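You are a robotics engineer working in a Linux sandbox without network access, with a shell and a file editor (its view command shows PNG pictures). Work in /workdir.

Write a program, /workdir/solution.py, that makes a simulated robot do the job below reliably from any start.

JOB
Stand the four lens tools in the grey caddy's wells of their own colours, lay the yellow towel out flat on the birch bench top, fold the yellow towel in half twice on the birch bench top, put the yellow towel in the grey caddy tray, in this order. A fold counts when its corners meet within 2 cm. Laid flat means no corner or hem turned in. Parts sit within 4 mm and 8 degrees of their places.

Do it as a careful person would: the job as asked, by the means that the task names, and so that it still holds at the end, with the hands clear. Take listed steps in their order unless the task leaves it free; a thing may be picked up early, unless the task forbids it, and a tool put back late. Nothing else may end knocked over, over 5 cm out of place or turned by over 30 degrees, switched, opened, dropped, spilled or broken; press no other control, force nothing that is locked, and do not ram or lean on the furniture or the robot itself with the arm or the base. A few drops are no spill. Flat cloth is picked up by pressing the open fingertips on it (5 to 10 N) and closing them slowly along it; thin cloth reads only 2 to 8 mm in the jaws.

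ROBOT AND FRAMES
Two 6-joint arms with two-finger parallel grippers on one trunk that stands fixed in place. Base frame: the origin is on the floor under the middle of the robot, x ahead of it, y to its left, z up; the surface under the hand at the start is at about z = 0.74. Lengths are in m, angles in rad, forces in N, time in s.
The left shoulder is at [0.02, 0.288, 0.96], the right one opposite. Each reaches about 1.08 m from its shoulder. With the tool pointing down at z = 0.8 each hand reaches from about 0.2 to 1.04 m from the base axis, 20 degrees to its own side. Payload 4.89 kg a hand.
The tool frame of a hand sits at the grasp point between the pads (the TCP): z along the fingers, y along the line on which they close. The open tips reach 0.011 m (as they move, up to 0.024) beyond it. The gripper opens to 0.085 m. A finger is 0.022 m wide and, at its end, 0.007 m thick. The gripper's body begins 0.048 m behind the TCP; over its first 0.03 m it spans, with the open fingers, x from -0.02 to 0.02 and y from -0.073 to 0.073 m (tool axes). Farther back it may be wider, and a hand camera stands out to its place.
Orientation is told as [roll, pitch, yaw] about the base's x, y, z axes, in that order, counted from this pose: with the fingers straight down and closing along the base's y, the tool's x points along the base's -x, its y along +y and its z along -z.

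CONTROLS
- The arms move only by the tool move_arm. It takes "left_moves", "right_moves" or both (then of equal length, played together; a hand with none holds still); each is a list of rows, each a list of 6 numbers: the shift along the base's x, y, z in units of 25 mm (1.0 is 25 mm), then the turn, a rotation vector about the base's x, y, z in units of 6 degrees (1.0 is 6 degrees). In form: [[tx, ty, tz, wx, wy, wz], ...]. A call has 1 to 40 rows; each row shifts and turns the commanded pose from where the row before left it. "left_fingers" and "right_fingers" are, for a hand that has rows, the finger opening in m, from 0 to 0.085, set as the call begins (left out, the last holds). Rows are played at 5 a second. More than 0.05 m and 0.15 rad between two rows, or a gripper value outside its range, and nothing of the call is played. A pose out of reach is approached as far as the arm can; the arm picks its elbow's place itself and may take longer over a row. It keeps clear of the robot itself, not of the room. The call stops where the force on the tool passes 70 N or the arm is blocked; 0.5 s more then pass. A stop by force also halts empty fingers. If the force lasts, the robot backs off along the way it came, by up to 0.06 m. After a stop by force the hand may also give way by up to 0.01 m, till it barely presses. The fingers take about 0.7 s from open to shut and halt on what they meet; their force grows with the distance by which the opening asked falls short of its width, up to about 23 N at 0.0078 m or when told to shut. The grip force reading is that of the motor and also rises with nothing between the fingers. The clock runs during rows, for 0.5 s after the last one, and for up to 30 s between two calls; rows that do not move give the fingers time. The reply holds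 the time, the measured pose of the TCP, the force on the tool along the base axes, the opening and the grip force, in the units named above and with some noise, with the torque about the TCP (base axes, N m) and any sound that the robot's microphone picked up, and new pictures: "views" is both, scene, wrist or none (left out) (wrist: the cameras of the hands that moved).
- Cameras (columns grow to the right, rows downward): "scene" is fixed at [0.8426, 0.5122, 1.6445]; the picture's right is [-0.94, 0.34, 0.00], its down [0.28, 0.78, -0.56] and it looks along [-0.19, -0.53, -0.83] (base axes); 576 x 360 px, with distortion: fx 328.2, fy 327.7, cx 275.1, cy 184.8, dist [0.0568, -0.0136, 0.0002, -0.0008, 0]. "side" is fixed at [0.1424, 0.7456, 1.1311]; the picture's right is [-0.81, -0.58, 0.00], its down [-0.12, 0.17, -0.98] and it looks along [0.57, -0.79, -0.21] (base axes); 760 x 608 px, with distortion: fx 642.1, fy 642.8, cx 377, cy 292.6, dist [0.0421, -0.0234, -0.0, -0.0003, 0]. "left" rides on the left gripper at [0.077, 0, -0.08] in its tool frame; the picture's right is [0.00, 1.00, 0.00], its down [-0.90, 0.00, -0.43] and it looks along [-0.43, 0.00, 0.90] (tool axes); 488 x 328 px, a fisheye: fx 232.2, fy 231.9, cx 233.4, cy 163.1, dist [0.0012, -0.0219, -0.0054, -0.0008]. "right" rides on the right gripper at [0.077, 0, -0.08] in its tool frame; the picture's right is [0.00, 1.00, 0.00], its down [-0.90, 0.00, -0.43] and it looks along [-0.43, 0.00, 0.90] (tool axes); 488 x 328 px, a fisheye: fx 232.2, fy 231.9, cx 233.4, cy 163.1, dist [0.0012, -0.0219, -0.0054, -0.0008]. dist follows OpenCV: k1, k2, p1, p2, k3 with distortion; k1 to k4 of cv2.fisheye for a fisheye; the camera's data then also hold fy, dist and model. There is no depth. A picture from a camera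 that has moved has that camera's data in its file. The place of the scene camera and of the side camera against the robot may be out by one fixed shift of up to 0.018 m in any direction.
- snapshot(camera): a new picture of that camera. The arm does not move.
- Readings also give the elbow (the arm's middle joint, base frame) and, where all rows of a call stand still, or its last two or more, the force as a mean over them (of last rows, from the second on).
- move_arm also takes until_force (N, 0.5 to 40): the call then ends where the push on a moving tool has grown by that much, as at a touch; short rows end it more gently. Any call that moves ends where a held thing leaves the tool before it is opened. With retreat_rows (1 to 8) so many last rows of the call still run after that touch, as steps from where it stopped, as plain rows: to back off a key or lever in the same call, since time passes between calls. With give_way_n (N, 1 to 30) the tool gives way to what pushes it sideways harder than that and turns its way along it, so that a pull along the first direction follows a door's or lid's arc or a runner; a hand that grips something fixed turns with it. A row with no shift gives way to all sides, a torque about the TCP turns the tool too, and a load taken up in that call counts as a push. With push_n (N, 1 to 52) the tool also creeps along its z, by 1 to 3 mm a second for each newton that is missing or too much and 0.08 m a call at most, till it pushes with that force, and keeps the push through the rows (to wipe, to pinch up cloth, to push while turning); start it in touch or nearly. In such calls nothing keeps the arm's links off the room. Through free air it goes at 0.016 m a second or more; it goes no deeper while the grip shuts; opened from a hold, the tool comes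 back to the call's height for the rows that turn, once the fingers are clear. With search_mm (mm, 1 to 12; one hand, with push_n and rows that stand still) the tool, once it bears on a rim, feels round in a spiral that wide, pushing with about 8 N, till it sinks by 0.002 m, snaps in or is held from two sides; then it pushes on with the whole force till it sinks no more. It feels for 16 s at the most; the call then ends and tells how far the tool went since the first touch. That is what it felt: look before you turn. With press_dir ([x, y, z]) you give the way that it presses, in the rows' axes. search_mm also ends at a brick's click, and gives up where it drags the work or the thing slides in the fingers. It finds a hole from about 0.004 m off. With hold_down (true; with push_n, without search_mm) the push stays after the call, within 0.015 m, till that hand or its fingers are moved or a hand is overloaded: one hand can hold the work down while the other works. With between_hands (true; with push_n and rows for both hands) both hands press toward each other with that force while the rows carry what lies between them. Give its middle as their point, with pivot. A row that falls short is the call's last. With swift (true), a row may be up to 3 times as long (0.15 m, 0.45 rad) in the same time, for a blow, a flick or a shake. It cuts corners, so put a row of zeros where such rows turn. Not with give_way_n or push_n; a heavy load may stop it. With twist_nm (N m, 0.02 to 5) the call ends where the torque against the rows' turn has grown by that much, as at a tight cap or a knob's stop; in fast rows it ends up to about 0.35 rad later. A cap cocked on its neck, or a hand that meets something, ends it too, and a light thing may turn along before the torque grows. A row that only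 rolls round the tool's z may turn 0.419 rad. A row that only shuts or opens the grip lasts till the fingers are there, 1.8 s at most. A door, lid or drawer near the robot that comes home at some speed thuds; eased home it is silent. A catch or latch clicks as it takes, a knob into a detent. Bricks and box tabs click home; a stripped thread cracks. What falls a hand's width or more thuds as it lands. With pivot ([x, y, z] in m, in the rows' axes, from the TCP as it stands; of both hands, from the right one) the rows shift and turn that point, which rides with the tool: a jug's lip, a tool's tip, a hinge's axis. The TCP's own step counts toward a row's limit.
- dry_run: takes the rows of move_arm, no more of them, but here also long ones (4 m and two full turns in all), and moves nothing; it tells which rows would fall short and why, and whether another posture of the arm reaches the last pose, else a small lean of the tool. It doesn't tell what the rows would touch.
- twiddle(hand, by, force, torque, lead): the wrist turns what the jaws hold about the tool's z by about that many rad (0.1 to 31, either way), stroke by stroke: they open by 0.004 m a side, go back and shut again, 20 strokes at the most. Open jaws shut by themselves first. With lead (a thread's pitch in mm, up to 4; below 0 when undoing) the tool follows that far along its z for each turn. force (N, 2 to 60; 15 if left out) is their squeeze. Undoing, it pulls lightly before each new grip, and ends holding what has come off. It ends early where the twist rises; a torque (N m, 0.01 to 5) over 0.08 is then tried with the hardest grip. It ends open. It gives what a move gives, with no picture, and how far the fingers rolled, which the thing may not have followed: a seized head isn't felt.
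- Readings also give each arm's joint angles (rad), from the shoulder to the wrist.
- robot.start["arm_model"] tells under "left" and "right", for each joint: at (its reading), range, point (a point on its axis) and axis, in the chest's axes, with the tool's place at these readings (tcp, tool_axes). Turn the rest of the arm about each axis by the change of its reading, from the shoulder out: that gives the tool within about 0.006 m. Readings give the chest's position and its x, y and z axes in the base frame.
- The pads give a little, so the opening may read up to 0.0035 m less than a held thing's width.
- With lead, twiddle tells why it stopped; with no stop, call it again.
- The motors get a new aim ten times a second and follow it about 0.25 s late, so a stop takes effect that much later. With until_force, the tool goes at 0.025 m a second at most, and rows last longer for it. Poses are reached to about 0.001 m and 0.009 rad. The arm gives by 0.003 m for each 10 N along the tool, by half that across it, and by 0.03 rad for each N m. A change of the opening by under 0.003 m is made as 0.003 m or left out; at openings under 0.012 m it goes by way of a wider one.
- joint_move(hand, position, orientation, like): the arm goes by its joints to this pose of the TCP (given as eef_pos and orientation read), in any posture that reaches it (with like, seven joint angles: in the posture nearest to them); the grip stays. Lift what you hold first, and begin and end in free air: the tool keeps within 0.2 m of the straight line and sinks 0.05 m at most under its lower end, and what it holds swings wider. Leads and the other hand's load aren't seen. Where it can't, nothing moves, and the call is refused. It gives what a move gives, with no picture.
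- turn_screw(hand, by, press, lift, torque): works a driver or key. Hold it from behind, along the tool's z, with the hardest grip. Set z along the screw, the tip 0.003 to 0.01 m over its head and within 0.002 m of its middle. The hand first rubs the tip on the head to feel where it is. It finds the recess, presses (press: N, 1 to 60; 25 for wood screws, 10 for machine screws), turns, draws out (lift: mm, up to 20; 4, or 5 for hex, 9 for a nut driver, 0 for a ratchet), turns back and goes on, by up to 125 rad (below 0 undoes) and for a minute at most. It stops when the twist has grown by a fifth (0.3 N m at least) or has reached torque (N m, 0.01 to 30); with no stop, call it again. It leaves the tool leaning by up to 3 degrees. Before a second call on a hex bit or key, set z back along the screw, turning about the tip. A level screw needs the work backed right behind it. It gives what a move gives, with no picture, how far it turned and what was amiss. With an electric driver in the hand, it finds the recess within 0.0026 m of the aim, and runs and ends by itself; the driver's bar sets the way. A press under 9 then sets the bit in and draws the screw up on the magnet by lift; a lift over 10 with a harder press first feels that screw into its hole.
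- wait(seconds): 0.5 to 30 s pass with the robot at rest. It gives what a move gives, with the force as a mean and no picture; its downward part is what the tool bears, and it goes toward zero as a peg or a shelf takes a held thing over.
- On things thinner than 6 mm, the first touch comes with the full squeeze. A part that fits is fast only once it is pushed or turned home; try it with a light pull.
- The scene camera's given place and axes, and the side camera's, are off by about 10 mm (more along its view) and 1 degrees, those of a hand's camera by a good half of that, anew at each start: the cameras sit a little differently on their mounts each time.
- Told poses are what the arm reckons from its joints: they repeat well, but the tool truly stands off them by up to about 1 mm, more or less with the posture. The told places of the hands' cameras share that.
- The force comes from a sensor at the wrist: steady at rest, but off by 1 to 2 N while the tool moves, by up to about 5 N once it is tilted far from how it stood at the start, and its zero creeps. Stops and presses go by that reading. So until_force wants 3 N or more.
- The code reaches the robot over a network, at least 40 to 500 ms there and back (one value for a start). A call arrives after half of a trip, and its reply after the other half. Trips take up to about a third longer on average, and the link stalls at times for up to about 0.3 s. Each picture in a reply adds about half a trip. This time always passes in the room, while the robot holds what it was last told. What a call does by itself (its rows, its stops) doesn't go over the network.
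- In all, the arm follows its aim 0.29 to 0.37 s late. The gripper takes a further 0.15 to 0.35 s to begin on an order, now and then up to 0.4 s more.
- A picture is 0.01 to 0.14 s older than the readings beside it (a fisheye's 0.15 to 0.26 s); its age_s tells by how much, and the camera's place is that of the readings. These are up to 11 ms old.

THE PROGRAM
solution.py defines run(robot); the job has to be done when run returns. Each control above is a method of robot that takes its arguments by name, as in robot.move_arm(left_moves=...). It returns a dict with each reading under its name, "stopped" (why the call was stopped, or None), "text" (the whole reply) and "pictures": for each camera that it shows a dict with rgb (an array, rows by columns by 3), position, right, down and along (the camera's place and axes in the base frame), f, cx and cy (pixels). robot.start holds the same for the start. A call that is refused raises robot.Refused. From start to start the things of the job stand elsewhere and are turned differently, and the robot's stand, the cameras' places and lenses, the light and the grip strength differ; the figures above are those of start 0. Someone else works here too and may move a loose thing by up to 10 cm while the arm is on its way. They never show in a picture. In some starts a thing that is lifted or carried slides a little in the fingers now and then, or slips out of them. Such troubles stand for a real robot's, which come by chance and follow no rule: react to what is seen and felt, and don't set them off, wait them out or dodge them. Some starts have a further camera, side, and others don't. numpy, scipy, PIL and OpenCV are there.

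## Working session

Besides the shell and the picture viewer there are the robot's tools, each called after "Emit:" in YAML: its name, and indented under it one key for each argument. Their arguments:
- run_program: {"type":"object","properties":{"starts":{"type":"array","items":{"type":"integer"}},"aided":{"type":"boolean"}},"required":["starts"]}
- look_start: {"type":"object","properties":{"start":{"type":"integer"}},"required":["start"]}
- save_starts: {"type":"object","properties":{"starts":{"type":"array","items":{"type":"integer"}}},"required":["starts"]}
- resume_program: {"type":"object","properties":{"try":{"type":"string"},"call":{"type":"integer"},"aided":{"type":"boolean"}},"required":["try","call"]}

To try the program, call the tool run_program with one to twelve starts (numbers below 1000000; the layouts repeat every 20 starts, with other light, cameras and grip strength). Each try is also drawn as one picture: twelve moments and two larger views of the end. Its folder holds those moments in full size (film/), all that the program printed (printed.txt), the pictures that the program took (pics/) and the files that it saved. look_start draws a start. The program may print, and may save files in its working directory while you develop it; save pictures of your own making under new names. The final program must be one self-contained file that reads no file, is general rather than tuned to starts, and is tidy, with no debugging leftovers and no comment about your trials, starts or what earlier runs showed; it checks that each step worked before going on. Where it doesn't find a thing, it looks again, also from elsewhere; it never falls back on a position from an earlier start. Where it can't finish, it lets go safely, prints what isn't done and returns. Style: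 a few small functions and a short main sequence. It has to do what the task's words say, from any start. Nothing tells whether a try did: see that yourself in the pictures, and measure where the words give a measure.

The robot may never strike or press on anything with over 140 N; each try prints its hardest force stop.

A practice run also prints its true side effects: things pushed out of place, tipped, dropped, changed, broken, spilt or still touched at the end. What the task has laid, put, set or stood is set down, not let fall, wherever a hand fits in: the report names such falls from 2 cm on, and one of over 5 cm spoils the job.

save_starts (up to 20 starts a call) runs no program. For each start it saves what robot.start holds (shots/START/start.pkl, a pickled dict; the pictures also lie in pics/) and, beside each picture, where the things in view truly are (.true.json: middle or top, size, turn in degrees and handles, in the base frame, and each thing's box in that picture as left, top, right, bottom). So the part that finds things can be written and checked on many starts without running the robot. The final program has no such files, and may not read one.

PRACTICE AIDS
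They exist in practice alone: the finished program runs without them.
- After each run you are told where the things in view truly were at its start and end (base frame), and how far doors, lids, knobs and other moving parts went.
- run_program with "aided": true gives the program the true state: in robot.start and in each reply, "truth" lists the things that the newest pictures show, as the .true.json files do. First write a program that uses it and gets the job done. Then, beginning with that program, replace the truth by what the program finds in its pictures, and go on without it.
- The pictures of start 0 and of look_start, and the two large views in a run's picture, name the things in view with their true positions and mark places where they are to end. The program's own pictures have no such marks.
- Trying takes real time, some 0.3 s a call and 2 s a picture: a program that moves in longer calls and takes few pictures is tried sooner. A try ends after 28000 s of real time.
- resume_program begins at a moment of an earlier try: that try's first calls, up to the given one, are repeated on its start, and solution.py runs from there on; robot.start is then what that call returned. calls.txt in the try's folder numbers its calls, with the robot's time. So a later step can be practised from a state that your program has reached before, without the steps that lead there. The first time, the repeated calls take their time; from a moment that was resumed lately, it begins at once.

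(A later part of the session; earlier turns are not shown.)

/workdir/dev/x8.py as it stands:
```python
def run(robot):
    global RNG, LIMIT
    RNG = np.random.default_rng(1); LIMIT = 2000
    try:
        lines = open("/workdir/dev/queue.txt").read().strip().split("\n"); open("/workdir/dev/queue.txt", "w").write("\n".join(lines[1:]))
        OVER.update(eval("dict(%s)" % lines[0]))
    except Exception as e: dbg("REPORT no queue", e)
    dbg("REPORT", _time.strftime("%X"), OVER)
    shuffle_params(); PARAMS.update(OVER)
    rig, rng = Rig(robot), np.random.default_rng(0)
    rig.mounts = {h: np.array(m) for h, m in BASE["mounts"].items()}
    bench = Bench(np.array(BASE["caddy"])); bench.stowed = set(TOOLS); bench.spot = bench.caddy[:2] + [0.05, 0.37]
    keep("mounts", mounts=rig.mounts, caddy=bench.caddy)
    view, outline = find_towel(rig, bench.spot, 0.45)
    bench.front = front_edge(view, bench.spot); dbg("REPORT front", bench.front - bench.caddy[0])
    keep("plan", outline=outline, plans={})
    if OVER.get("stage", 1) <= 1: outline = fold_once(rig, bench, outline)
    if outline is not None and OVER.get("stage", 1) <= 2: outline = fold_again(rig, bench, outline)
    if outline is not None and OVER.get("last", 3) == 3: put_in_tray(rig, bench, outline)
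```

```bash
cd /workdir/dev; ls -la; wc -l p1_core.py p2_rig.py p3_tools.py p4_cloth.py e8.py x8.py; cat mk.sh ov.sh
```

```text
total 264
drwxr-xr-x 3 agent agent  4096 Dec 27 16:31 .
drwxr-xr-x 8 agent agent  4096 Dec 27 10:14 ..
-rw-r--r-- 1 agent agent  2351 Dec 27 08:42 base.py
-rw-r--r-- 1 agent agent   597 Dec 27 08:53 c1.py
-rw-r--r-- 1 agent agent  1016 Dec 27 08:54 c2.py
-rw-r--r-- 1 agent agent   797 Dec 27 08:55 c3.py
-rw-r--r-- 1 agent agent  2641 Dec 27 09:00 c4.py
-rw-r--r-- 1 agent agent  2460 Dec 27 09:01 c5.py
-rw-r--r-- 1 agent agent   842 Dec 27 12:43 cstat.py
-rw-r--r-- 1 agent agent  2153 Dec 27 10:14 dbg.py
-rw-r--r-- 1 agent agent  1337 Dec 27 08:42 e1.py
-rw-r--r-- 1 agent agent  1743 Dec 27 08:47 e2.py
-rw-r--r-- 1 agent agent  1118 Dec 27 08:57 e3.py
-rw-r--r-- 1 agent agent   270 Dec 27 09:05 e4.py
-rw-r--r-- 1 agent agent  1021 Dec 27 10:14 e5.py
-rw-r--r-- 1 agent agent  1755 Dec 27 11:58 e6.py
-rw-r--r-- 1 agent agent  2000 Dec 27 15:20 e7.py
-rw-r--r-- 1 agent agent  1858 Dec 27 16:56 e8.py
-rw-r--r-- 1 agent agent  1517 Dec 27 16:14 fe.py
-rw-r--r-- 1 agent agent   981 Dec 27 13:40 fl.py
-rw-r--r-- 1 agent agent  1393 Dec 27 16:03 folds.py
-rw-r--r-- 1 agent agent  1006 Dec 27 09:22 inhand.py
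-rwxr-xr-x 1 agent agent   584 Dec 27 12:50 last.sh
-rwxr-xr-x 1 agent agent   195 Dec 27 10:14 mk.sh
-rw-r--r-- 1 agent agent  5542 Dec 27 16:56 mock.py
drwxr-xr-x 6 agent agent  4096 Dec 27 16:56 old
-rwxr-xr-x 1 agent agent   418 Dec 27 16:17 ov.sh
-rw-r--r-- 1 agent agent  8200 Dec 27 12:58 p1_core.py
-rw-r--r-- 1 agent agent  5055 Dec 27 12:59 p2_rig.py
-rw-r--r-- 1 agent agent 14046 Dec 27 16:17 p3_tools.py
-rw-r--r-- 1 agent agent 26226 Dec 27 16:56 p4_cloth.py
-rw-r--r-- 1 agent agent  2518 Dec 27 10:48 pstat.py
-rw-r--r-- 1 agent agent     0 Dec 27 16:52 queue.txt
-rw-r--r-- 1 agent agent  2056 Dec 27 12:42 rounds.py
-rw-r--r-- 1 agent agent  1280 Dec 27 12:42 rstat.py
-rw-r--r-- 1 agent agent   864 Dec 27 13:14 seq.py
-rw-r--r-- 1 agent agent   774 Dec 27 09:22 show.py
-rw-r--r-- 1 agent agent  1319 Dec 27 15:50 st.py
-rw-r--r-- 1 agent agent   759 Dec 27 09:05 t1.py
-rw-r--r-- 1 agent agent  2120 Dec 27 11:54 t2.py
-rw-r--r-- 1 agent agent  1839 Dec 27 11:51 t3.py
-rw-r--r-- 1 agent agent  1348 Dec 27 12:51 wstat.py
-rw-r--r-- 1 agent agent  1358 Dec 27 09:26 x1.py
-rw-r--r-- 1 agent agent  1744 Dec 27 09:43 x2.py
-rw-r--r-- 1 agent agent   453 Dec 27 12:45 x3.py
-rw-r--r-- 1 agent agent   640 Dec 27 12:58 x4.py
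-rw-r--r-- 1 agent agent   735 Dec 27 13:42 x5.py
-rw-r--r-- 1 agent agent  1073 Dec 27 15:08 x6.py
-rw-r--r-- 1 agent agent  1134 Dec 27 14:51 x7.py
-rw-r--r-- 1 agent agent  1179 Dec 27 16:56 x8.py
-rw-r--r-- 1 agent agent  4414 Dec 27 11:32 xb.py
-rw-r--r-- 1 agent agent  1406 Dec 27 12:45 xc.py
-rw-r--r-- 1 agent agent   875 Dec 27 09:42 zoom.py
  183 p1_core.py
  109 p2_rig.py
  276 p3_tools.py
  496 p4_cloth.py
   39 e8.py
   19 x8.py
 1122 total
#!/bin/bash
cd /workdir/dev; cat p1_core.py p2_rig.py p3_tools.py p4_cloth.py "$@" dbg.py > ../solution.py; python3 -m pyflakes ../solution.py 2>/dev/null || python3 -m py_compile ../solution.py
#!/bin/bash
# ov.sh xN.py RUN.START "overrides"
cd /workdir/dev; python3 - "$2" > /tmp/ov.py <<'PY'
import sys,pickle
r,s=sys.argv[1].split('.'); m=[e for e in pickle.load(open(f'../runs/{r}_start{s}/log.pkl','rb')) if e['tag']=='mounts'][0]
print('BASE =',dict(mounts={h:v.tolist() for h,v in m['mounts'].items()},caddy=m['caddy'].tolist()))
PY
echo "OVER = dict($3)" >> /tmp/ov.py; ./mk.sh ${E:-e8.py} $1 /tmp/ov.py
```

```bash
cd /workdir/dev; cat p1_core.py p2_rig.py
```

```text
"""Stow four lens tools in the caddy, spread the towel, fold it twice and lay it in the tray."""
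import collections
import functools
import itertools

import cv2
import numpy as np
from scipy.optimize import least_squares
from scipy.spatial.transform import Rotation

TABLE = 0.74
DOWN = np.diag([-1.0, 1.0, -1.0])
SIDE = {"left": 1, "right": -1}
BOTH = ("left", "right")
CAMERA = np.array([0.077, 0, -0.08])  # in the tool frame
TRAVEL = 0.16  # height of the TCP at which the fingers pass over everything on the bench

# Profiles are (height, radius) in mm, the first `coloured` points of them in the tool's colour.
Tool = collections.namedtuple("Tool", "name profile coloured grip_height grip_width well_offset well_radius")
TOOLS = {
    "orange": Tool("orange brush", [(0, 10), (48, 10), (53, 6), (60, 5.5), (75, 7.5), (82, 6.5)],
                   3, 0.055, 0.020, -0.088, 14.5),
    "green": Tool("green swab tube", [(0, 13), (65, 13), (66, 13.5), (80, 13.5)], 2, 0.062, 0.027, -0.0362, 17.5),
    "blue": Tool("blue spray bottle", [(0, 16), (62, 16), (72, 9), (82, 9), (83, 6), (95, 6)],
                 3, 0.060, 0.032, 0.084, 20.5),
    "red": Tool("red blower", [(0, 20), (20, 20), (40, 23), (55, 20.5), (66, 15), (75, 7), (77, 5), (112, 2)],
                7, 0.067, 0.046, 0.024, 25),
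}
WELL_FLOOR, WELL_RIM = 0.003, 0.0265
TRAY_OFFSET = 0.142  # from the row of wells to the middle of the tray
TOWEL = 0.312


class GiveUp(Exception):
    """A step cannot be finished."""


def unit(v):
    return np.asarray(v, float) / max(np.linalg.norm(v), 1e-9)


def turn(axis, degrees):
    return Rotation.from_rotvec(unit(axis) * np.radians(degrees)).as_matrix()


def direction(degrees):
    return np.array([np.cos(np.radians(degrees)), np.sin(np.radians(degrees))])


def wrap(degrees, middle=0):
    return (degrees - middle + 180) % 360 - 180 + middle


def heading(v):
    return np.degrees(np.arctan2(v[1], v[0]))


def above(xy, height):
    return np.insert(np.asarray(xy, float)[..., :2], 2, TABLE + height, axis=-1)


def upright(yaw=0.0):
    return turn([0, 0, 1], yaw) @ DOWN


def yaw_of(rotation):
    return heading([rotation[1, 1], -rotation[0, 1]])


# ---------------------------------------------------------------- cameras

def balanced(rgb):
    """The picture's colours, scaled so that the birch top has its usual tint and a green of 1."""
    rgb = cv2.GaussianBlur(rgb.astype(np.float32), (0, 0), 0.6) + 4
    warm, yellow = np.log(rgb[..., 0] / rgb[..., 1]), np.log(rgb[..., 1] / rgb[..., 2])
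    wood = (abs(warm - 0.19) < 0.14) & (abs(yellow - 0.38) < 0.18) & (rgb[..., 1] > 50)
    if wood.sum() < 500:
        return rgb / 160
    tint = np.exp([np.median(warm[wood]) - 0.19, 0, 0.38 - np.median(yellow[wood])])
    return rgb / (tint * np.median(rgb[..., 1][wood])).astype(np.float32)


def colour_mask(rgb, colour):
    r, g, b = rgb[..., 0], rgb[..., 1], rgb[..., 2]
    tests = {
        "red": lambda: (r > 1.7 * g) & (g - b < 0.25 * (r - b)) & (r - g > 0.1),
        "orange": lambda: (r > 1.5 * g) & (g - b > 0.27 * (r - b)) & (r > 2.7 * b) & (r - g > 0.15),
        "green": lambda: (g > 1.2 * r) & (g > 1.2 * b) & (g - r > 0.05),
        "blue": lambda: (b > 1.5 * r) & (b > 1.2 * g) & (b - r > 0.1),
        "yellow": lambda: (g > 1.9 * b) & (r > g) & (r < 1.4 * g) & (g > 0.15),
        "wood": lambda: (r > 1.08 * g) & (r < 1.4 * g) & (g > 1.25 * b) & (g < 1.9 * b) & (g > 0.3),
    }
    return tests[colour]().astype(np.uint8)


def sample(image, pixels):
    flat = np.asarray(pixels, np.float32).reshape(-1, pixels.shape[-2], 2)
    values = cv2.remap(image, flat, None, cv2.INTER_LINEAR)
    return values.reshape(pixels.shape[:-1] + image.shape[2:])


class View:
    """A hand camera's picture, its told place corrected by the mount's error."""

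    def __init__(self, picture, mount):
        self.picture = picture
        told = np.array([picture[k] for k in ("right", "down", "along")], float)
        self.axes = Rotation.from_rotvec(mount[:3]).as_matrix() @ told
        self.place = np.array(picture["position"], float) + told.T @ mount[3:]
        self.lens = np.array([[picture["f"], 0, picture["cx"]], [0, picture["fy"], picture["cy"]], [0, 0, 1]])
        self.dist = np.array(picture["dist"], float)

    def rgb(self):
        return balanced(self.picture["rgb"])

    def clear(self):
        """Where nothing but wood or the towel shows."""
        mask = colour_mask(self.rgb, "wood") | colour_mask(self.rgb, "yellow")
        return cv2.morphologyEx(mask, cv2.MORPH_CLOSE, np.ones((7, 7)))

    def mask(self, colour):
        return cv2.GaussianBlur(colour_mask(self.rgb, colour).astype(np.float32), (0, 0), 0.6)

    def project(self, points):
        local = (np.asarray(points, float) - self.place) @ self.axes.T
        radial = np.maximum(np.hypot(local[..., 0], local[..., 1]), 1e-9)
        angle = np.arctan2(radial, local[..., 2])
        bent = np.where(angle < 1.2, angle * np.polyval([*self.dist[::-1], 1], angle ** 2), 9)
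        return local[..., :2] * (bent / radial)[..., None] * self.lens.diagonal()[:2] + self.lens[:2, 2]

    def rays(self, pixels):
        flat = cv2.fisheye.undistortPoints(np.asarray(pixels, float).reshape(-1, 1, 2), self.lens, self.dist)[:, 0]
        return np.c_[flat, np.ones(len(flat))] @ self.axes

    def hit(self, pixels, height):
        rays = self.rays(pixels)
        return self.place[:2] + rays[:, :2] * ((TABLE + height - self.place[2]) / rays[:, 2:])

    def blobs(self, colour, height):
        """Where patches of a colour would lie if they were at this height."""
        _, _, stats, centres = cv2.connectedComponentsWithStats(colour_mask(self.rgb, colour))
        centres = centres[1:][stats[1:, 4] >= 20]
        return [xy for xy in (self.hit(centres, height) if len(centres) else [])
                if np.linalg.norm(xy - self.place[:2]) < 1.6 * (self.place[2] - TABLE)]


def silhouette(view, profile, xy):
    """Points on the outline of an upright round thing, and the outward direction at each in the picture."""
    profile = np.array(profile) / 1000
    heights = np.linspace(profile[0, 0], profile[-1, 0], 30)
    radii = np.interp(heights, *profile.T)
    angles = np.linspace(0, 2 * np.pi, 96, endpoint=False)
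    outward = np.tile(np.c_[np.cos(angles), np.sin(angles), 0 * angles], (len(heights), 1))
    points = above(xy, 0) + outward * np.repeat(radii, 96)[:, None] + np.outer(np.repeat(heights, 96), [0, 0, 1])
    rays = points - view.place
    passing = view.place[:2] + rays[:, None, :2] * ((TABLE + heights - view.place[2]) / rays[:, 2:])[..., None]
    free = np.flatnonzero((np.linalg.norm(passing - xy, axis=2) - radii).min(axis=1) > -0.00003)
    free = free[np.unique(np.round(view.project(points[free]) / 2), axis=0, return_index=True)[1]]
    normals = view.project(points[free] + 0.001 * outward[free]) - view.project(points[free])
    return points[free], normals / (np.linalg.norm(normals, axis=1, keepdims=True) + 1e-9)


def slide(view, image, points, normals, span, step, merit):
    """The shift over the bench at which the image differs most between an outline's inside and outside."""
    steps = np.arange(-span, span + step / 2, step)
    shifts = np.array([(x, y, 0) for x in steps for y in steps])
    pixels = view.project(points + shifts[:, None])
    scores = merit(sample(image, pixels - normals) - sample(image, pixels + normals)).mean(axis=1)
    return shifts[scores.argmax(), :2], float(scores.max())


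def locate(view, colour, profile, xy, span, coloured=None):
    """A round thing's place near xy, and the share of its coloured outline that shows."""
    points, normals = silhouette(view, coloured or profile, xy)
    shift, share = slide(view, view.mask(colour), points, 2 * normals, span, 0.0012, lambda d: d)
    image = np.sqrt(view.rgb)
    image -= 0.7 * image.mean(axis=2, keepdims=True)
    for span, step in ((0.003, 0.0005), (0.0006, 0.00015)):
        shift += slide(view, image, *silhouette(view, profile, xy + shift), span, step,
                       lambda d: np.linalg.norm(d, axis=-1) ** 0.5)[0]
    return xy + shift, share


# ---------------------------------------------------------------- arms

def shoulder(hand):
    return np.array([0.06, 0.42 * SIDE[hand], 0.96])


def wrist_joints(hand, position, rotation):
    """The middles of the arm's last three joints, from the hand backward."""
    last = position - 0.242 * rotation[:, 2]
    reach = (last - shoulder(hand))[:2]
    azimuth = heading(reach) + SIDE[hand] * np.degrees(np.arcsin(0.134 / max(np.linalg.norm(reach), 0.135)))
    normal = np.r_[direction(azimuth + 90), 0]
    middle = last - 0.1 * unit(np.cross(rotation[:, 2], normal))
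    return [last, middle, middle + SIDE[hand] * 0.134 * normal]


def in_reach(hand, position, rotation, limit=0.805):
    return np.linalg.norm(wrist_joints(hand, position, rotation)[-1] - shoulder(hand)) < limit


def arms_apart(poses):
    """Whether the two hands, their cameras and their wrists keep clear of each other."""
    left, right = ([p - 0.07 * r[:, 2], p + r @ CAMERA, *wrist_joints(h, p, r)] for h, (p, r) in poses.items())
    return min(np.linalg.norm(a - b) for a in left for b in right) > 0.15


def leaned(hand, position, rotation, outward=None):
    """The pose, with the fingers pointed away from the shoulder as far as reaching it needs."""
    outward = position - shoulder(hand) if outward is None else outward
    for tilt in range(0, 75, 3):
        tilted = turn([outward[1], -outward[0], 0], tilt) @ rotation
        if in_reach(hand, position, tilted):
            break
    return position, tilted


def within_reach(now, paths):
    """The hands' poses in turn, with a leaning one put between two where the straight way is out of reach."""
    for goals in zip(*paths.values()):
        goals = dict(zip(paths, goals))
        halfway = {h: ((now[h][0] + p) / 2, Rotation.from_matrix([now[h][1], r]).mean().as_matrix())
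                   for h, (p, r) in goals.items()}
        if not all(in_reach(h, *pose, 0.81) for h, pose in halfway.items()):
            yield {h: leaned(h, *pose) for h, pose in halfway.items()}
        yield goals
        now = goals


class Rig:
    """The robot, moved by poses in the base frame, and what it last reported."""

    def __init__(self, robot):
        self.robot, self.state = robot, robot.start
        self.mounts = {hand: np.zeros(6) for hand in SIDE}

    def pose(self, hand):
        rotation = Rotation.from_euler("xyz", self.state[f"{hand}_orientation"]).as_matrix() @ DOWN
        return np.array(self.state[f"{hand}_eef_pos"], float), rotation

    def width(self, hand):
        return self.state[f"{hand}_gripper_width"]

    def holding(self, hand):
        return 0.001 < self.width(hand) < 0.05

    def rows(self, paths, step, spin):
        now, rows = {hand: self.pose(hand) for hand in paths}, {hand: [] for hand in paths}
        for goals in within_reach(now, paths):
            shifts = {h: goals[h][0] - now[h][0] for h in paths}
            turns = {h: Rotation.from_matrix(goals[h][1] @ now[h][1].T).as_rotvec(degrees=True) for h in paths}
            count = int(max(max(np.linalg.norm(shifts[h]) / step, np.linalg.norm(turns[h]) / spin) for h in paths)) + 1
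            for hand in paths:
                rows[hand] += [np.r_[shifts[hand] / 0.025, turns[hand] / 6] / count] * count
            now = goals
        return {hand: np.array(rows[hand]).tolist() for hand in paths}

    def play(self, rows, fingers=None, **options):
        if fingers is not None:
            options.update({f"{h}_fingers": float(fingers[h] if isinstance(fingers, dict) else fingers) for h in rows})
        self.state = self.robot.move_arm(**{f"{hand}_moves": rows[hand] for hand in rows}, **options)

    def move(self, paths, step=0.045, spin=8.2, rest=0, views="none", **options):
        """Lead each hand through its list of poses; tell whether all got to the last one."""
        rows = {hand: r + [[0] * 6] * rest for hand, r in self.rows(paths, step, spin).items()}
        count = len(next(iter(rows.values())))
        for first in range(0, count, 40):
            self.play({hand: r[first:first + 40] for hand, r in rows.items()},
                      views=views if first + 40 >= count else "none", **options)
            if self.state["stopped"]:
                return False
        return all(np.linalg.norm(self.pose(hand)[0] - path[-1][0]) < 0.008 for hand, path in paths.items())

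    def shift(self, hands, offset, **options):
        return self.move({hand: [(self.pose(hand)[0] + offset, self.pose(hand)[1])] for hand in hands}, **options)

    def grip(self, hands, opening, rows=1, **options):
        self.play({hand: [[0] * 6] * rows for hand in hands}, fingers=opening, **options)

    def view(self, hand):
        pictures = self.state.get("pictures") or {}
        if hand not in pictures:
            pictures = self.robot.snapshot(camera=hand)["pictures"]
        return View(pictures[hand], self.mounts[hand])

    def look(self, hand, *path, **options):
        self.move({hand: list(path)}, rest=2, views="wrist", **options)
        return self.view(hand)
```

```bash
cd /workdir/dev; cat p3_tools.py
```

```text
# ---------------------------------------------------------------- caddy

def well_place(caddy, colour):
    """The caddy is (x, y, angle): the middle of its row of wells and the direction toward its tray."""
    return caddy[:2] + TOOLS[colour].well_offset * np.array([-np.sin(caddy[2]), np.cos(caddy[2])])


class Bench:
    """What was last seen on the bench: the caddy, the tools in and out of it, and the free work spot."""

    def __init__(self, caddy):
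        self.caddy, self.stowed, self.loose = caddy, set(), {}
        self.spot, self.front = caddy[:2] + [0.055, 0.34], None

    def places(self, but=None):
        return {colour: self.loose.get(colour, well_place(self.caddy, colour)) for colour in TOOLS if colour != but}

    def tray(self):
        angle = np.degrees(self.caddy[2])
        return self.caddy[:2] + TRAY_OFFSET * direction(angle), angle


def see_well(view, colour, xy, span):
    radius = TOOLS[colour].well_radius
    return locate(view, colour, [(1000 * WELL_FLOOR, radius), (1000 * WELL_RIM, radius)], xy, span)


def foot_height(view, colour, xy, expected):
    """The height of the foot of a tool upright over xy, from where its colour ends; nan if it does not show."""
    top, radius = np.array(TOOLS[colour].profile[TOOLS[colour].coloured - 1]) / 1000
    heights = expected + np.arange(0.036, -0.046, -0.001)
    line = np.array([above(xy + radius * unit(view.place[:2] - xy), height + top) for height in heights])
    steps = np.correlate(sample(view.mask(colour), view.project(line)), np.r_[np.full(25, -1 / 25), np.full(7, 1 / 7)])
    return heights[24 + steps.argmax()] if steps.max() > 0.6 else np.nan


def match_caddy(view):
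    """The caddy's pose from at least three coloured patches spaced like its wells."""
    blobs = {colour: view.blobs(colour, 0.018) for colour in TOOLS}
    best, best_score = None, 2.0
    for a, b in itertools.combinations(TOOLS, 2):
        apart = TOOLS[b].well_offset - TOOLS[a].well_offset
        for p, q in itertools.product(blobs[a], blobs[b]):
            if abs(np.linalg.norm(q - p) / abs(apart) - 1) < 0.15:
                along = unit((q - p) / apart)
                caddy = np.r_[p - TOOLS[a].well_offset * along, np.arctan2(-along[0], along[1])]
                misses = [min([np.linalg.norm(xy - well_place(caddy, c)) for xy in blobs[c]] + [1]) for c in TOOLS]
                score = sum(max(0, 1 - miss / 0.015) for miss in misses)
                if score > best_score:
                    best, best_score = caddy, score
    return best


def find_caddy(rig, *first):
    for xy in (*first, (0.68, -0.25), (0.78, -0.3), (0.6, -0.1), (0.6, -0.45), (0.75, -0.05), (0.5, -0.25)):
        caddy = match_caddy(rig.look("right", leaned("right", above(xy, 0.24), upright())))
        if caddy is not None:
            return caddy
    raise GiveUp("the caddy was not found")


def calibrate(rig, hand, caddy, stations):
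    """Fit the hand camera's mount and the caddy's pose to views of the empty wells; tell if they agree."""
    pictures = [rig.look(hand, leaned(hand, above(caddy[:2] + offset, height), upright(yaw))).picture
                for offset, height, yaw in stations]

    def misfit(x):
        views = [View(picture, x[:6]) for picture in pictures]
        errors = [views[i].project(above(well_place(x[6:], colour), 0.016)) - pixel for i, colour, pixel in seen]
        return np.r_[np.ravel(errors), 20 * x[:3], 30 * x[3:6], (1 if hand == "right" else 1000) * (x[6:] - caddy)]

    fit = np.r_[rig.mounts[hand], caddy]
    for span in (0.028, 0.004):
        seen = []
        for (i, picture), colour in itertools.product(enumerate(pictures), TOOLS):
            view = View(picture, fit[:6])
            xy, share = see_well(view, colour, well_place(fit[6:], colour), span)
            if share > 0.7:
                seen.append((i, colour, view.project(above(xy, 0.016))))
        fit = least_squares(misfit, fit, loss="soft_l1" if span > 0.01 else "cauchy", f_scale=0.5, x_scale=0.01).x
    dbg("calibrated", hand, len(seen), fit, np.median(abs(misfit(fit)[:-9])), abs(misfit(fit)[:-9]).max())  #D
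    if len({i for i, _, _ in seen}) < len(stations) or np.median(abs(misfit(fit))) > 0.5:
        return None
    rig.mounts[hand] = fit[:6]
    return fit[6:]


def survey(rig):
    """Find the caddy and calibrate both hand cameras on its wells."""
    for _ in range(4):
        caddy = calibrate(rig, "right", find_caddy(rig), [((0.06, 0), 0.14, 0), ((0, 0.02), 0.16, -70),
                                                          ((0.05, 0), 0.25, 0), ((0, -0.02), 0.16, 80)])
        if caddy is not None:
            park(rig, "right")
            agreed = calibrate(rig, "left", caddy, [((0.06, 0.14), 0.22, 0), ((0.02, 0.1), 0.15, -45),
                                                    ((0.02, 0.08), 0.16, -100)])
            park(rig, "left")
            if agreed is not None:
                return Bench(caddy)
    raise GiveUp("the caddy's wells were not seen clearly")


def inspect_caddy(rig, bench):
    """Look again where the caddy stands and which tools are down in their wells."""
    rough = find_caddy(rig, bench.caddy[:2] + [0.06, 0])
    view = rig.look("right", (above(rough[:2] - [0.13, 0], TRAVEL), turn([0, 1, 0], -25) @ upright()))
    seen = {colour: see_well(view, colour, well_place(rough, colour), 0.02)[0] for colour in TOOLS}
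    fit = least_squares(lambda caddy: np.ravel([well_place(caddy, c) - xy for c, xy in seen.items()]), rough,
                        loss="soft_l1", f_scale=0.0005).x
    dbg("inspect", rough - bench.caddy, fit - bench.caddy)  #D
    bench.caddy = fit
    feet = {colour: foot_height(view, colour, well_place(fit, colour), 0.008) for colour in TOOLS}
    dbg("   feet", np.array(list(feet.values())))  #D
    bench.stowed = {colour for colour, foot in feet.items() if -0.005 < foot < WELL_RIM / 2}


def park(rig, hand):
    here, rotation = rig.pose(hand)
    path = [leaned(hand, above(here, TRAVEL), rotation)] if here[2] < TABLE + TRAVEL - 0.01 else []
    rig.move({hand: path + [(above([0.5, 0.48 * SIDE[hand]], 0.27), upright())]})


# ---------------------------------------------------------------- lens tools

@functools.cache
def hand_points(opening):
    """Points on the fingers, the gripper's body and the camera, in the tool frame."""
    half = opening / 2
    boxes = [((-0.011, 0.011), (half, half + 0.009), (0.0, 0.024)), ((-0.011, 0.011), (half, half + 0.015), (-0.02, 0.0)),
             ((-0.018, 0.018), (half, half + 0.032), (-0.05, -0.02)), ((-0.02, 0.02), (0, 0.068), (-0.078, -0.048)),
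             ((-0.055, 0.1), (0, 0.02), (-0.1, -0.072)), ((-0.04, 0.04), (0, 0.045), (-0.12, -0.078))]
    points = np.vstack([list(itertools.product(*[np.linspace(a, b, int((b - a) / 0.008) + 2) for a, b in box]))
                        for box in boxes])
    return np.vstack([points, points * [1, -1, 1]])


def clearance(points, places):
    """The least distance from any of the points to the tools standing at these places."""
    least = 0.1
    for colour, xy in places.items():
        profile = np.array(TOOLS[colour].profile) / 1000 + [WELL_FLOOR, 0]
        heights = points[:, 2] - TABLE
        aside = np.linalg.norm(points[:, :2] - xy, axis=1) - np.interp(heights, *profile.T)
        least = min(least, np.hypot(np.maximum(aside, 0), np.maximum(heights - profile[-1, 0], 0)).min())
    return least


def free_yaw(position, opening, others, liked):
    """The turn of the hand, near the one liked, that keeps it clear of the other tools on its way down."""
    points = hand_points(opening)
    return max(range(-105, 121, 15), key=lambda yaw: min(
        clearance(points @ upright(yaw).T + position, others), 0.012) - 0.00002 * abs(yaw - liked))


def see_tool(view, colour, xy, span):
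    tool = TOOLS[colour]
    return locate(view, colour, tool.profile, xy, span, tool.profile[:tool.coloured])


def spot_tool(view, colour, caddy):
    """The best sighting of a tool anywhere but at its well: (place, share of its outline seen)."""
    well = view.hit(view.project(above(well_place(caddy, colour), 0.016)), 0.035)[0]
    sightings = [see_tool(view, colour, xy, 0.022) for xy in view.blobs(colour, 0.035) if np.linalg.norm(xy - well) > 0.02]
    sightings = [s for s in sightings if np.linalg.norm(s[0] - well_place(caddy, colour)) > 0.025]
    return max(sightings, key=lambda s: s[1], default=(None, 0))


def find_tools(rig, bench):
    """Look round the caddy for the tools that are not in it."""
    best = {colour: (None, 0.25) for colour in TOOLS if colour not in bench.stowed}
    for i, offset in enumerate(((-0.1, -0.08), (-0.1, 0.12), (-0.1, 0.3), (-0.08, -0.2), (0.08, -0.05), (0.08, 0.2))):
        view = rig.look("right", leaned("right", above(bench.caddy[:2] + offset, 0.2), upright()))
        best = {colour: max(best[colour], spot_tool(view, colour, bench.caddy), key=lambda s: s[1]) for colour in best}
        if i > 0 and all(share > 0.4 for _, share in best.values()):
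            break
    dbg("tools", best)  #D
    bench.loose = {colour: xy for colour, (xy, _) in sorted(best.items(), key=lambda item: item[1][1] < 0.4) if xy is not None}


def anything_moved(view, bench):
    sightings = {colour: spot_tool(view, colour, bench.caddy) for colour in bench.loose}
    return any(share > 0.4 and np.linalg.norm(xy - bench.loose[c]) > 0.015 for c, (xy, share) in sightings.items())


def release_tool(rig, colour):
    rig.grip(["right"], TOOLS[colour].grip_width + 0.014)
    position, rotation = rig.pose("right")
    rig.move({"right": [(above(position, max(TRAVEL, position[2] - TABLE)), rotation)]})


def pick_tool(rig, bench, colour):
    """Take the tool from above; tell whether it is in the hand."""
    tool, xy = TOOLS[colour], bench.loose.pop(colour)
    opening = tool.grip_width + 0.016
    rotation = upright(free_yaw(above(xy, tool.grip_height), opening, bench.places(colour), 0))
    view = rig.look("right", (above(xy, TRAVEL - 0.015), rotation), fingers=opening)
    xy, share = see_tool(view, colour, xy, 0.012)
    dbg("pick", colour, yaw_of(rotation), xy, share, anything_moved(view, bench))  #D
    if share < 0.17 or anything_moved(view, bench):
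        return False
    rig.move({"right": [(above(xy, TRAVEL - 0.02), rotation)]})
    if rig.move({"right": [(above(xy, tool.grip_height), rotation)]}, step=0.005, until_force=6):
        rig.grip(["right"], 0.0, views="wrist")
        if 0.65 * tool.grip_width < rig.width("right") < tool.grip_width + 0.006:
            return True
    release_tool(rig, colour)
    return False


def carry_tool(rig, colour, goal, yaw, others):
    """Carry the tool over the others, with room for it to slide in the fingers; return the view from there."""
    tool, (here, rotation) = TOOLS[colour], rig.pose("right")
    rings = [(r / 1000 * np.cos(a), r / 1000 * np.sin(a), tool.grip_height - z / 1000 + slide)
             for z, r in tool.profile for a in np.arange(0, 6.28, 0.4) for slide in (0, 0.015, 0.03)]
    points = np.vstack([hand_points(tool.grip_width), rings])
    for height in tool.grip_height + np.arange(0.062, 0.16, 0.012):
        if all(clearance(points @ upright(angle).T + above(xy, height), others) > 0.006
               for *xy, angle in np.linspace([*here[:2], yaw_of(rotation)], [*goal, yaw], 25)):
            break
    dbg("carry", colour, yaw, height - tool.grip_height)  #D
    rig.move({"right": [(above(here, height), rotation)]}, step=0.03)
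    return rig.look("right", (above(goal, height), upright(yaw)), step=0.03)


def touch_down(rig, colour, xy):
    """Lower the held tool over xy until it touches; return the height of its foot."""
    here, rotation = rig.pose("right")
    rotation, grip_height = upright(yaw_of(rotation)), TOOLS[colour].grip_height
    rig.move({"right": [(above(place, here[2] - TABLE + 0.004), rotation) for place in (here, xy)]}, step=0.02)
    rig.move({"right": [(above(xy, grip_height - 0.003), rotation)]}, step=0.0045, until_force=4, views="wrist")
    expected = rig.pose("right")[0][2] - TABLE - grip_height
    seen = foot_height(rig.view("right"), colour, xy, expected)
    dbg("   touch", expected, seen)  #D
    return np.fmin(seen, expected)


def lower_into(rig, colour, well):
    """Lower the held tool into its well, feeling round for the opening where its foot meets the rim."""
    axes = rig.pose("right")[1][:2, :2]
    lattice = [0.0016 * np.array([i + j / 2, 0.87 * j]) for i in range(-4, 5) for j in range(-2, 3)]
    for offset in sorted(lattice, key=lambda o: o[0] ** 2 + 2 * o[1] ** 2)[:23]:
        if not rig.holding("right"):
            return False
        if touch_down(rig, colour, well + axes @ offset) < WELL_RIM / 2:
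            return True
    return False


def place_tool(rig, bench, colour):
    """Stand the held tool in its well, or else back where it was; tell whether it is in the well."""
    (origin, rotation), well = rig.pose("right"), well_place(bench.caddy, colour)
    tool, others = TOOLS[colour], bench.places(colour)
    yaw = free_yaw(above(well, tool.grip_height + WELL_FLOOR), tool.grip_width + 0.014, others, yaw_of(rotation))
    xy, share = see_well(carry_tool(rig, colour, well + 0.035 * direction(yaw), yaw, others), colour, well, 0.012)
    dbg("   well", xy - well, share)  #D
    if share > 0.7 and lower_into(rig, colour, xy):
        bench.stowed.add(colour)
    elif rig.holding("right"):
        carry_tool(rig, colour, origin[:2], yaw_of(rotation), others)
        touch_down(rig, colour, origin[:2])
    release_tool(rig, colour)
    return colour in bench.stowed


def stow_tools(rig, bench):
    for _ in range(8):
        find_tools(rig, bench)
        for colour in list(bench.loose):
            if not (pick_tool(rig, bench, colour) and place_tool(rig, bench, colour)):
                break
        inspect_caddy(rig, bench)
        if len(bench.stowed) == len(TOOLS):
            return
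    raise GiveUp("not in its well: " + ", ".join(TOOLS[c].name for c in TOOLS if c not in bench.stowed))
```

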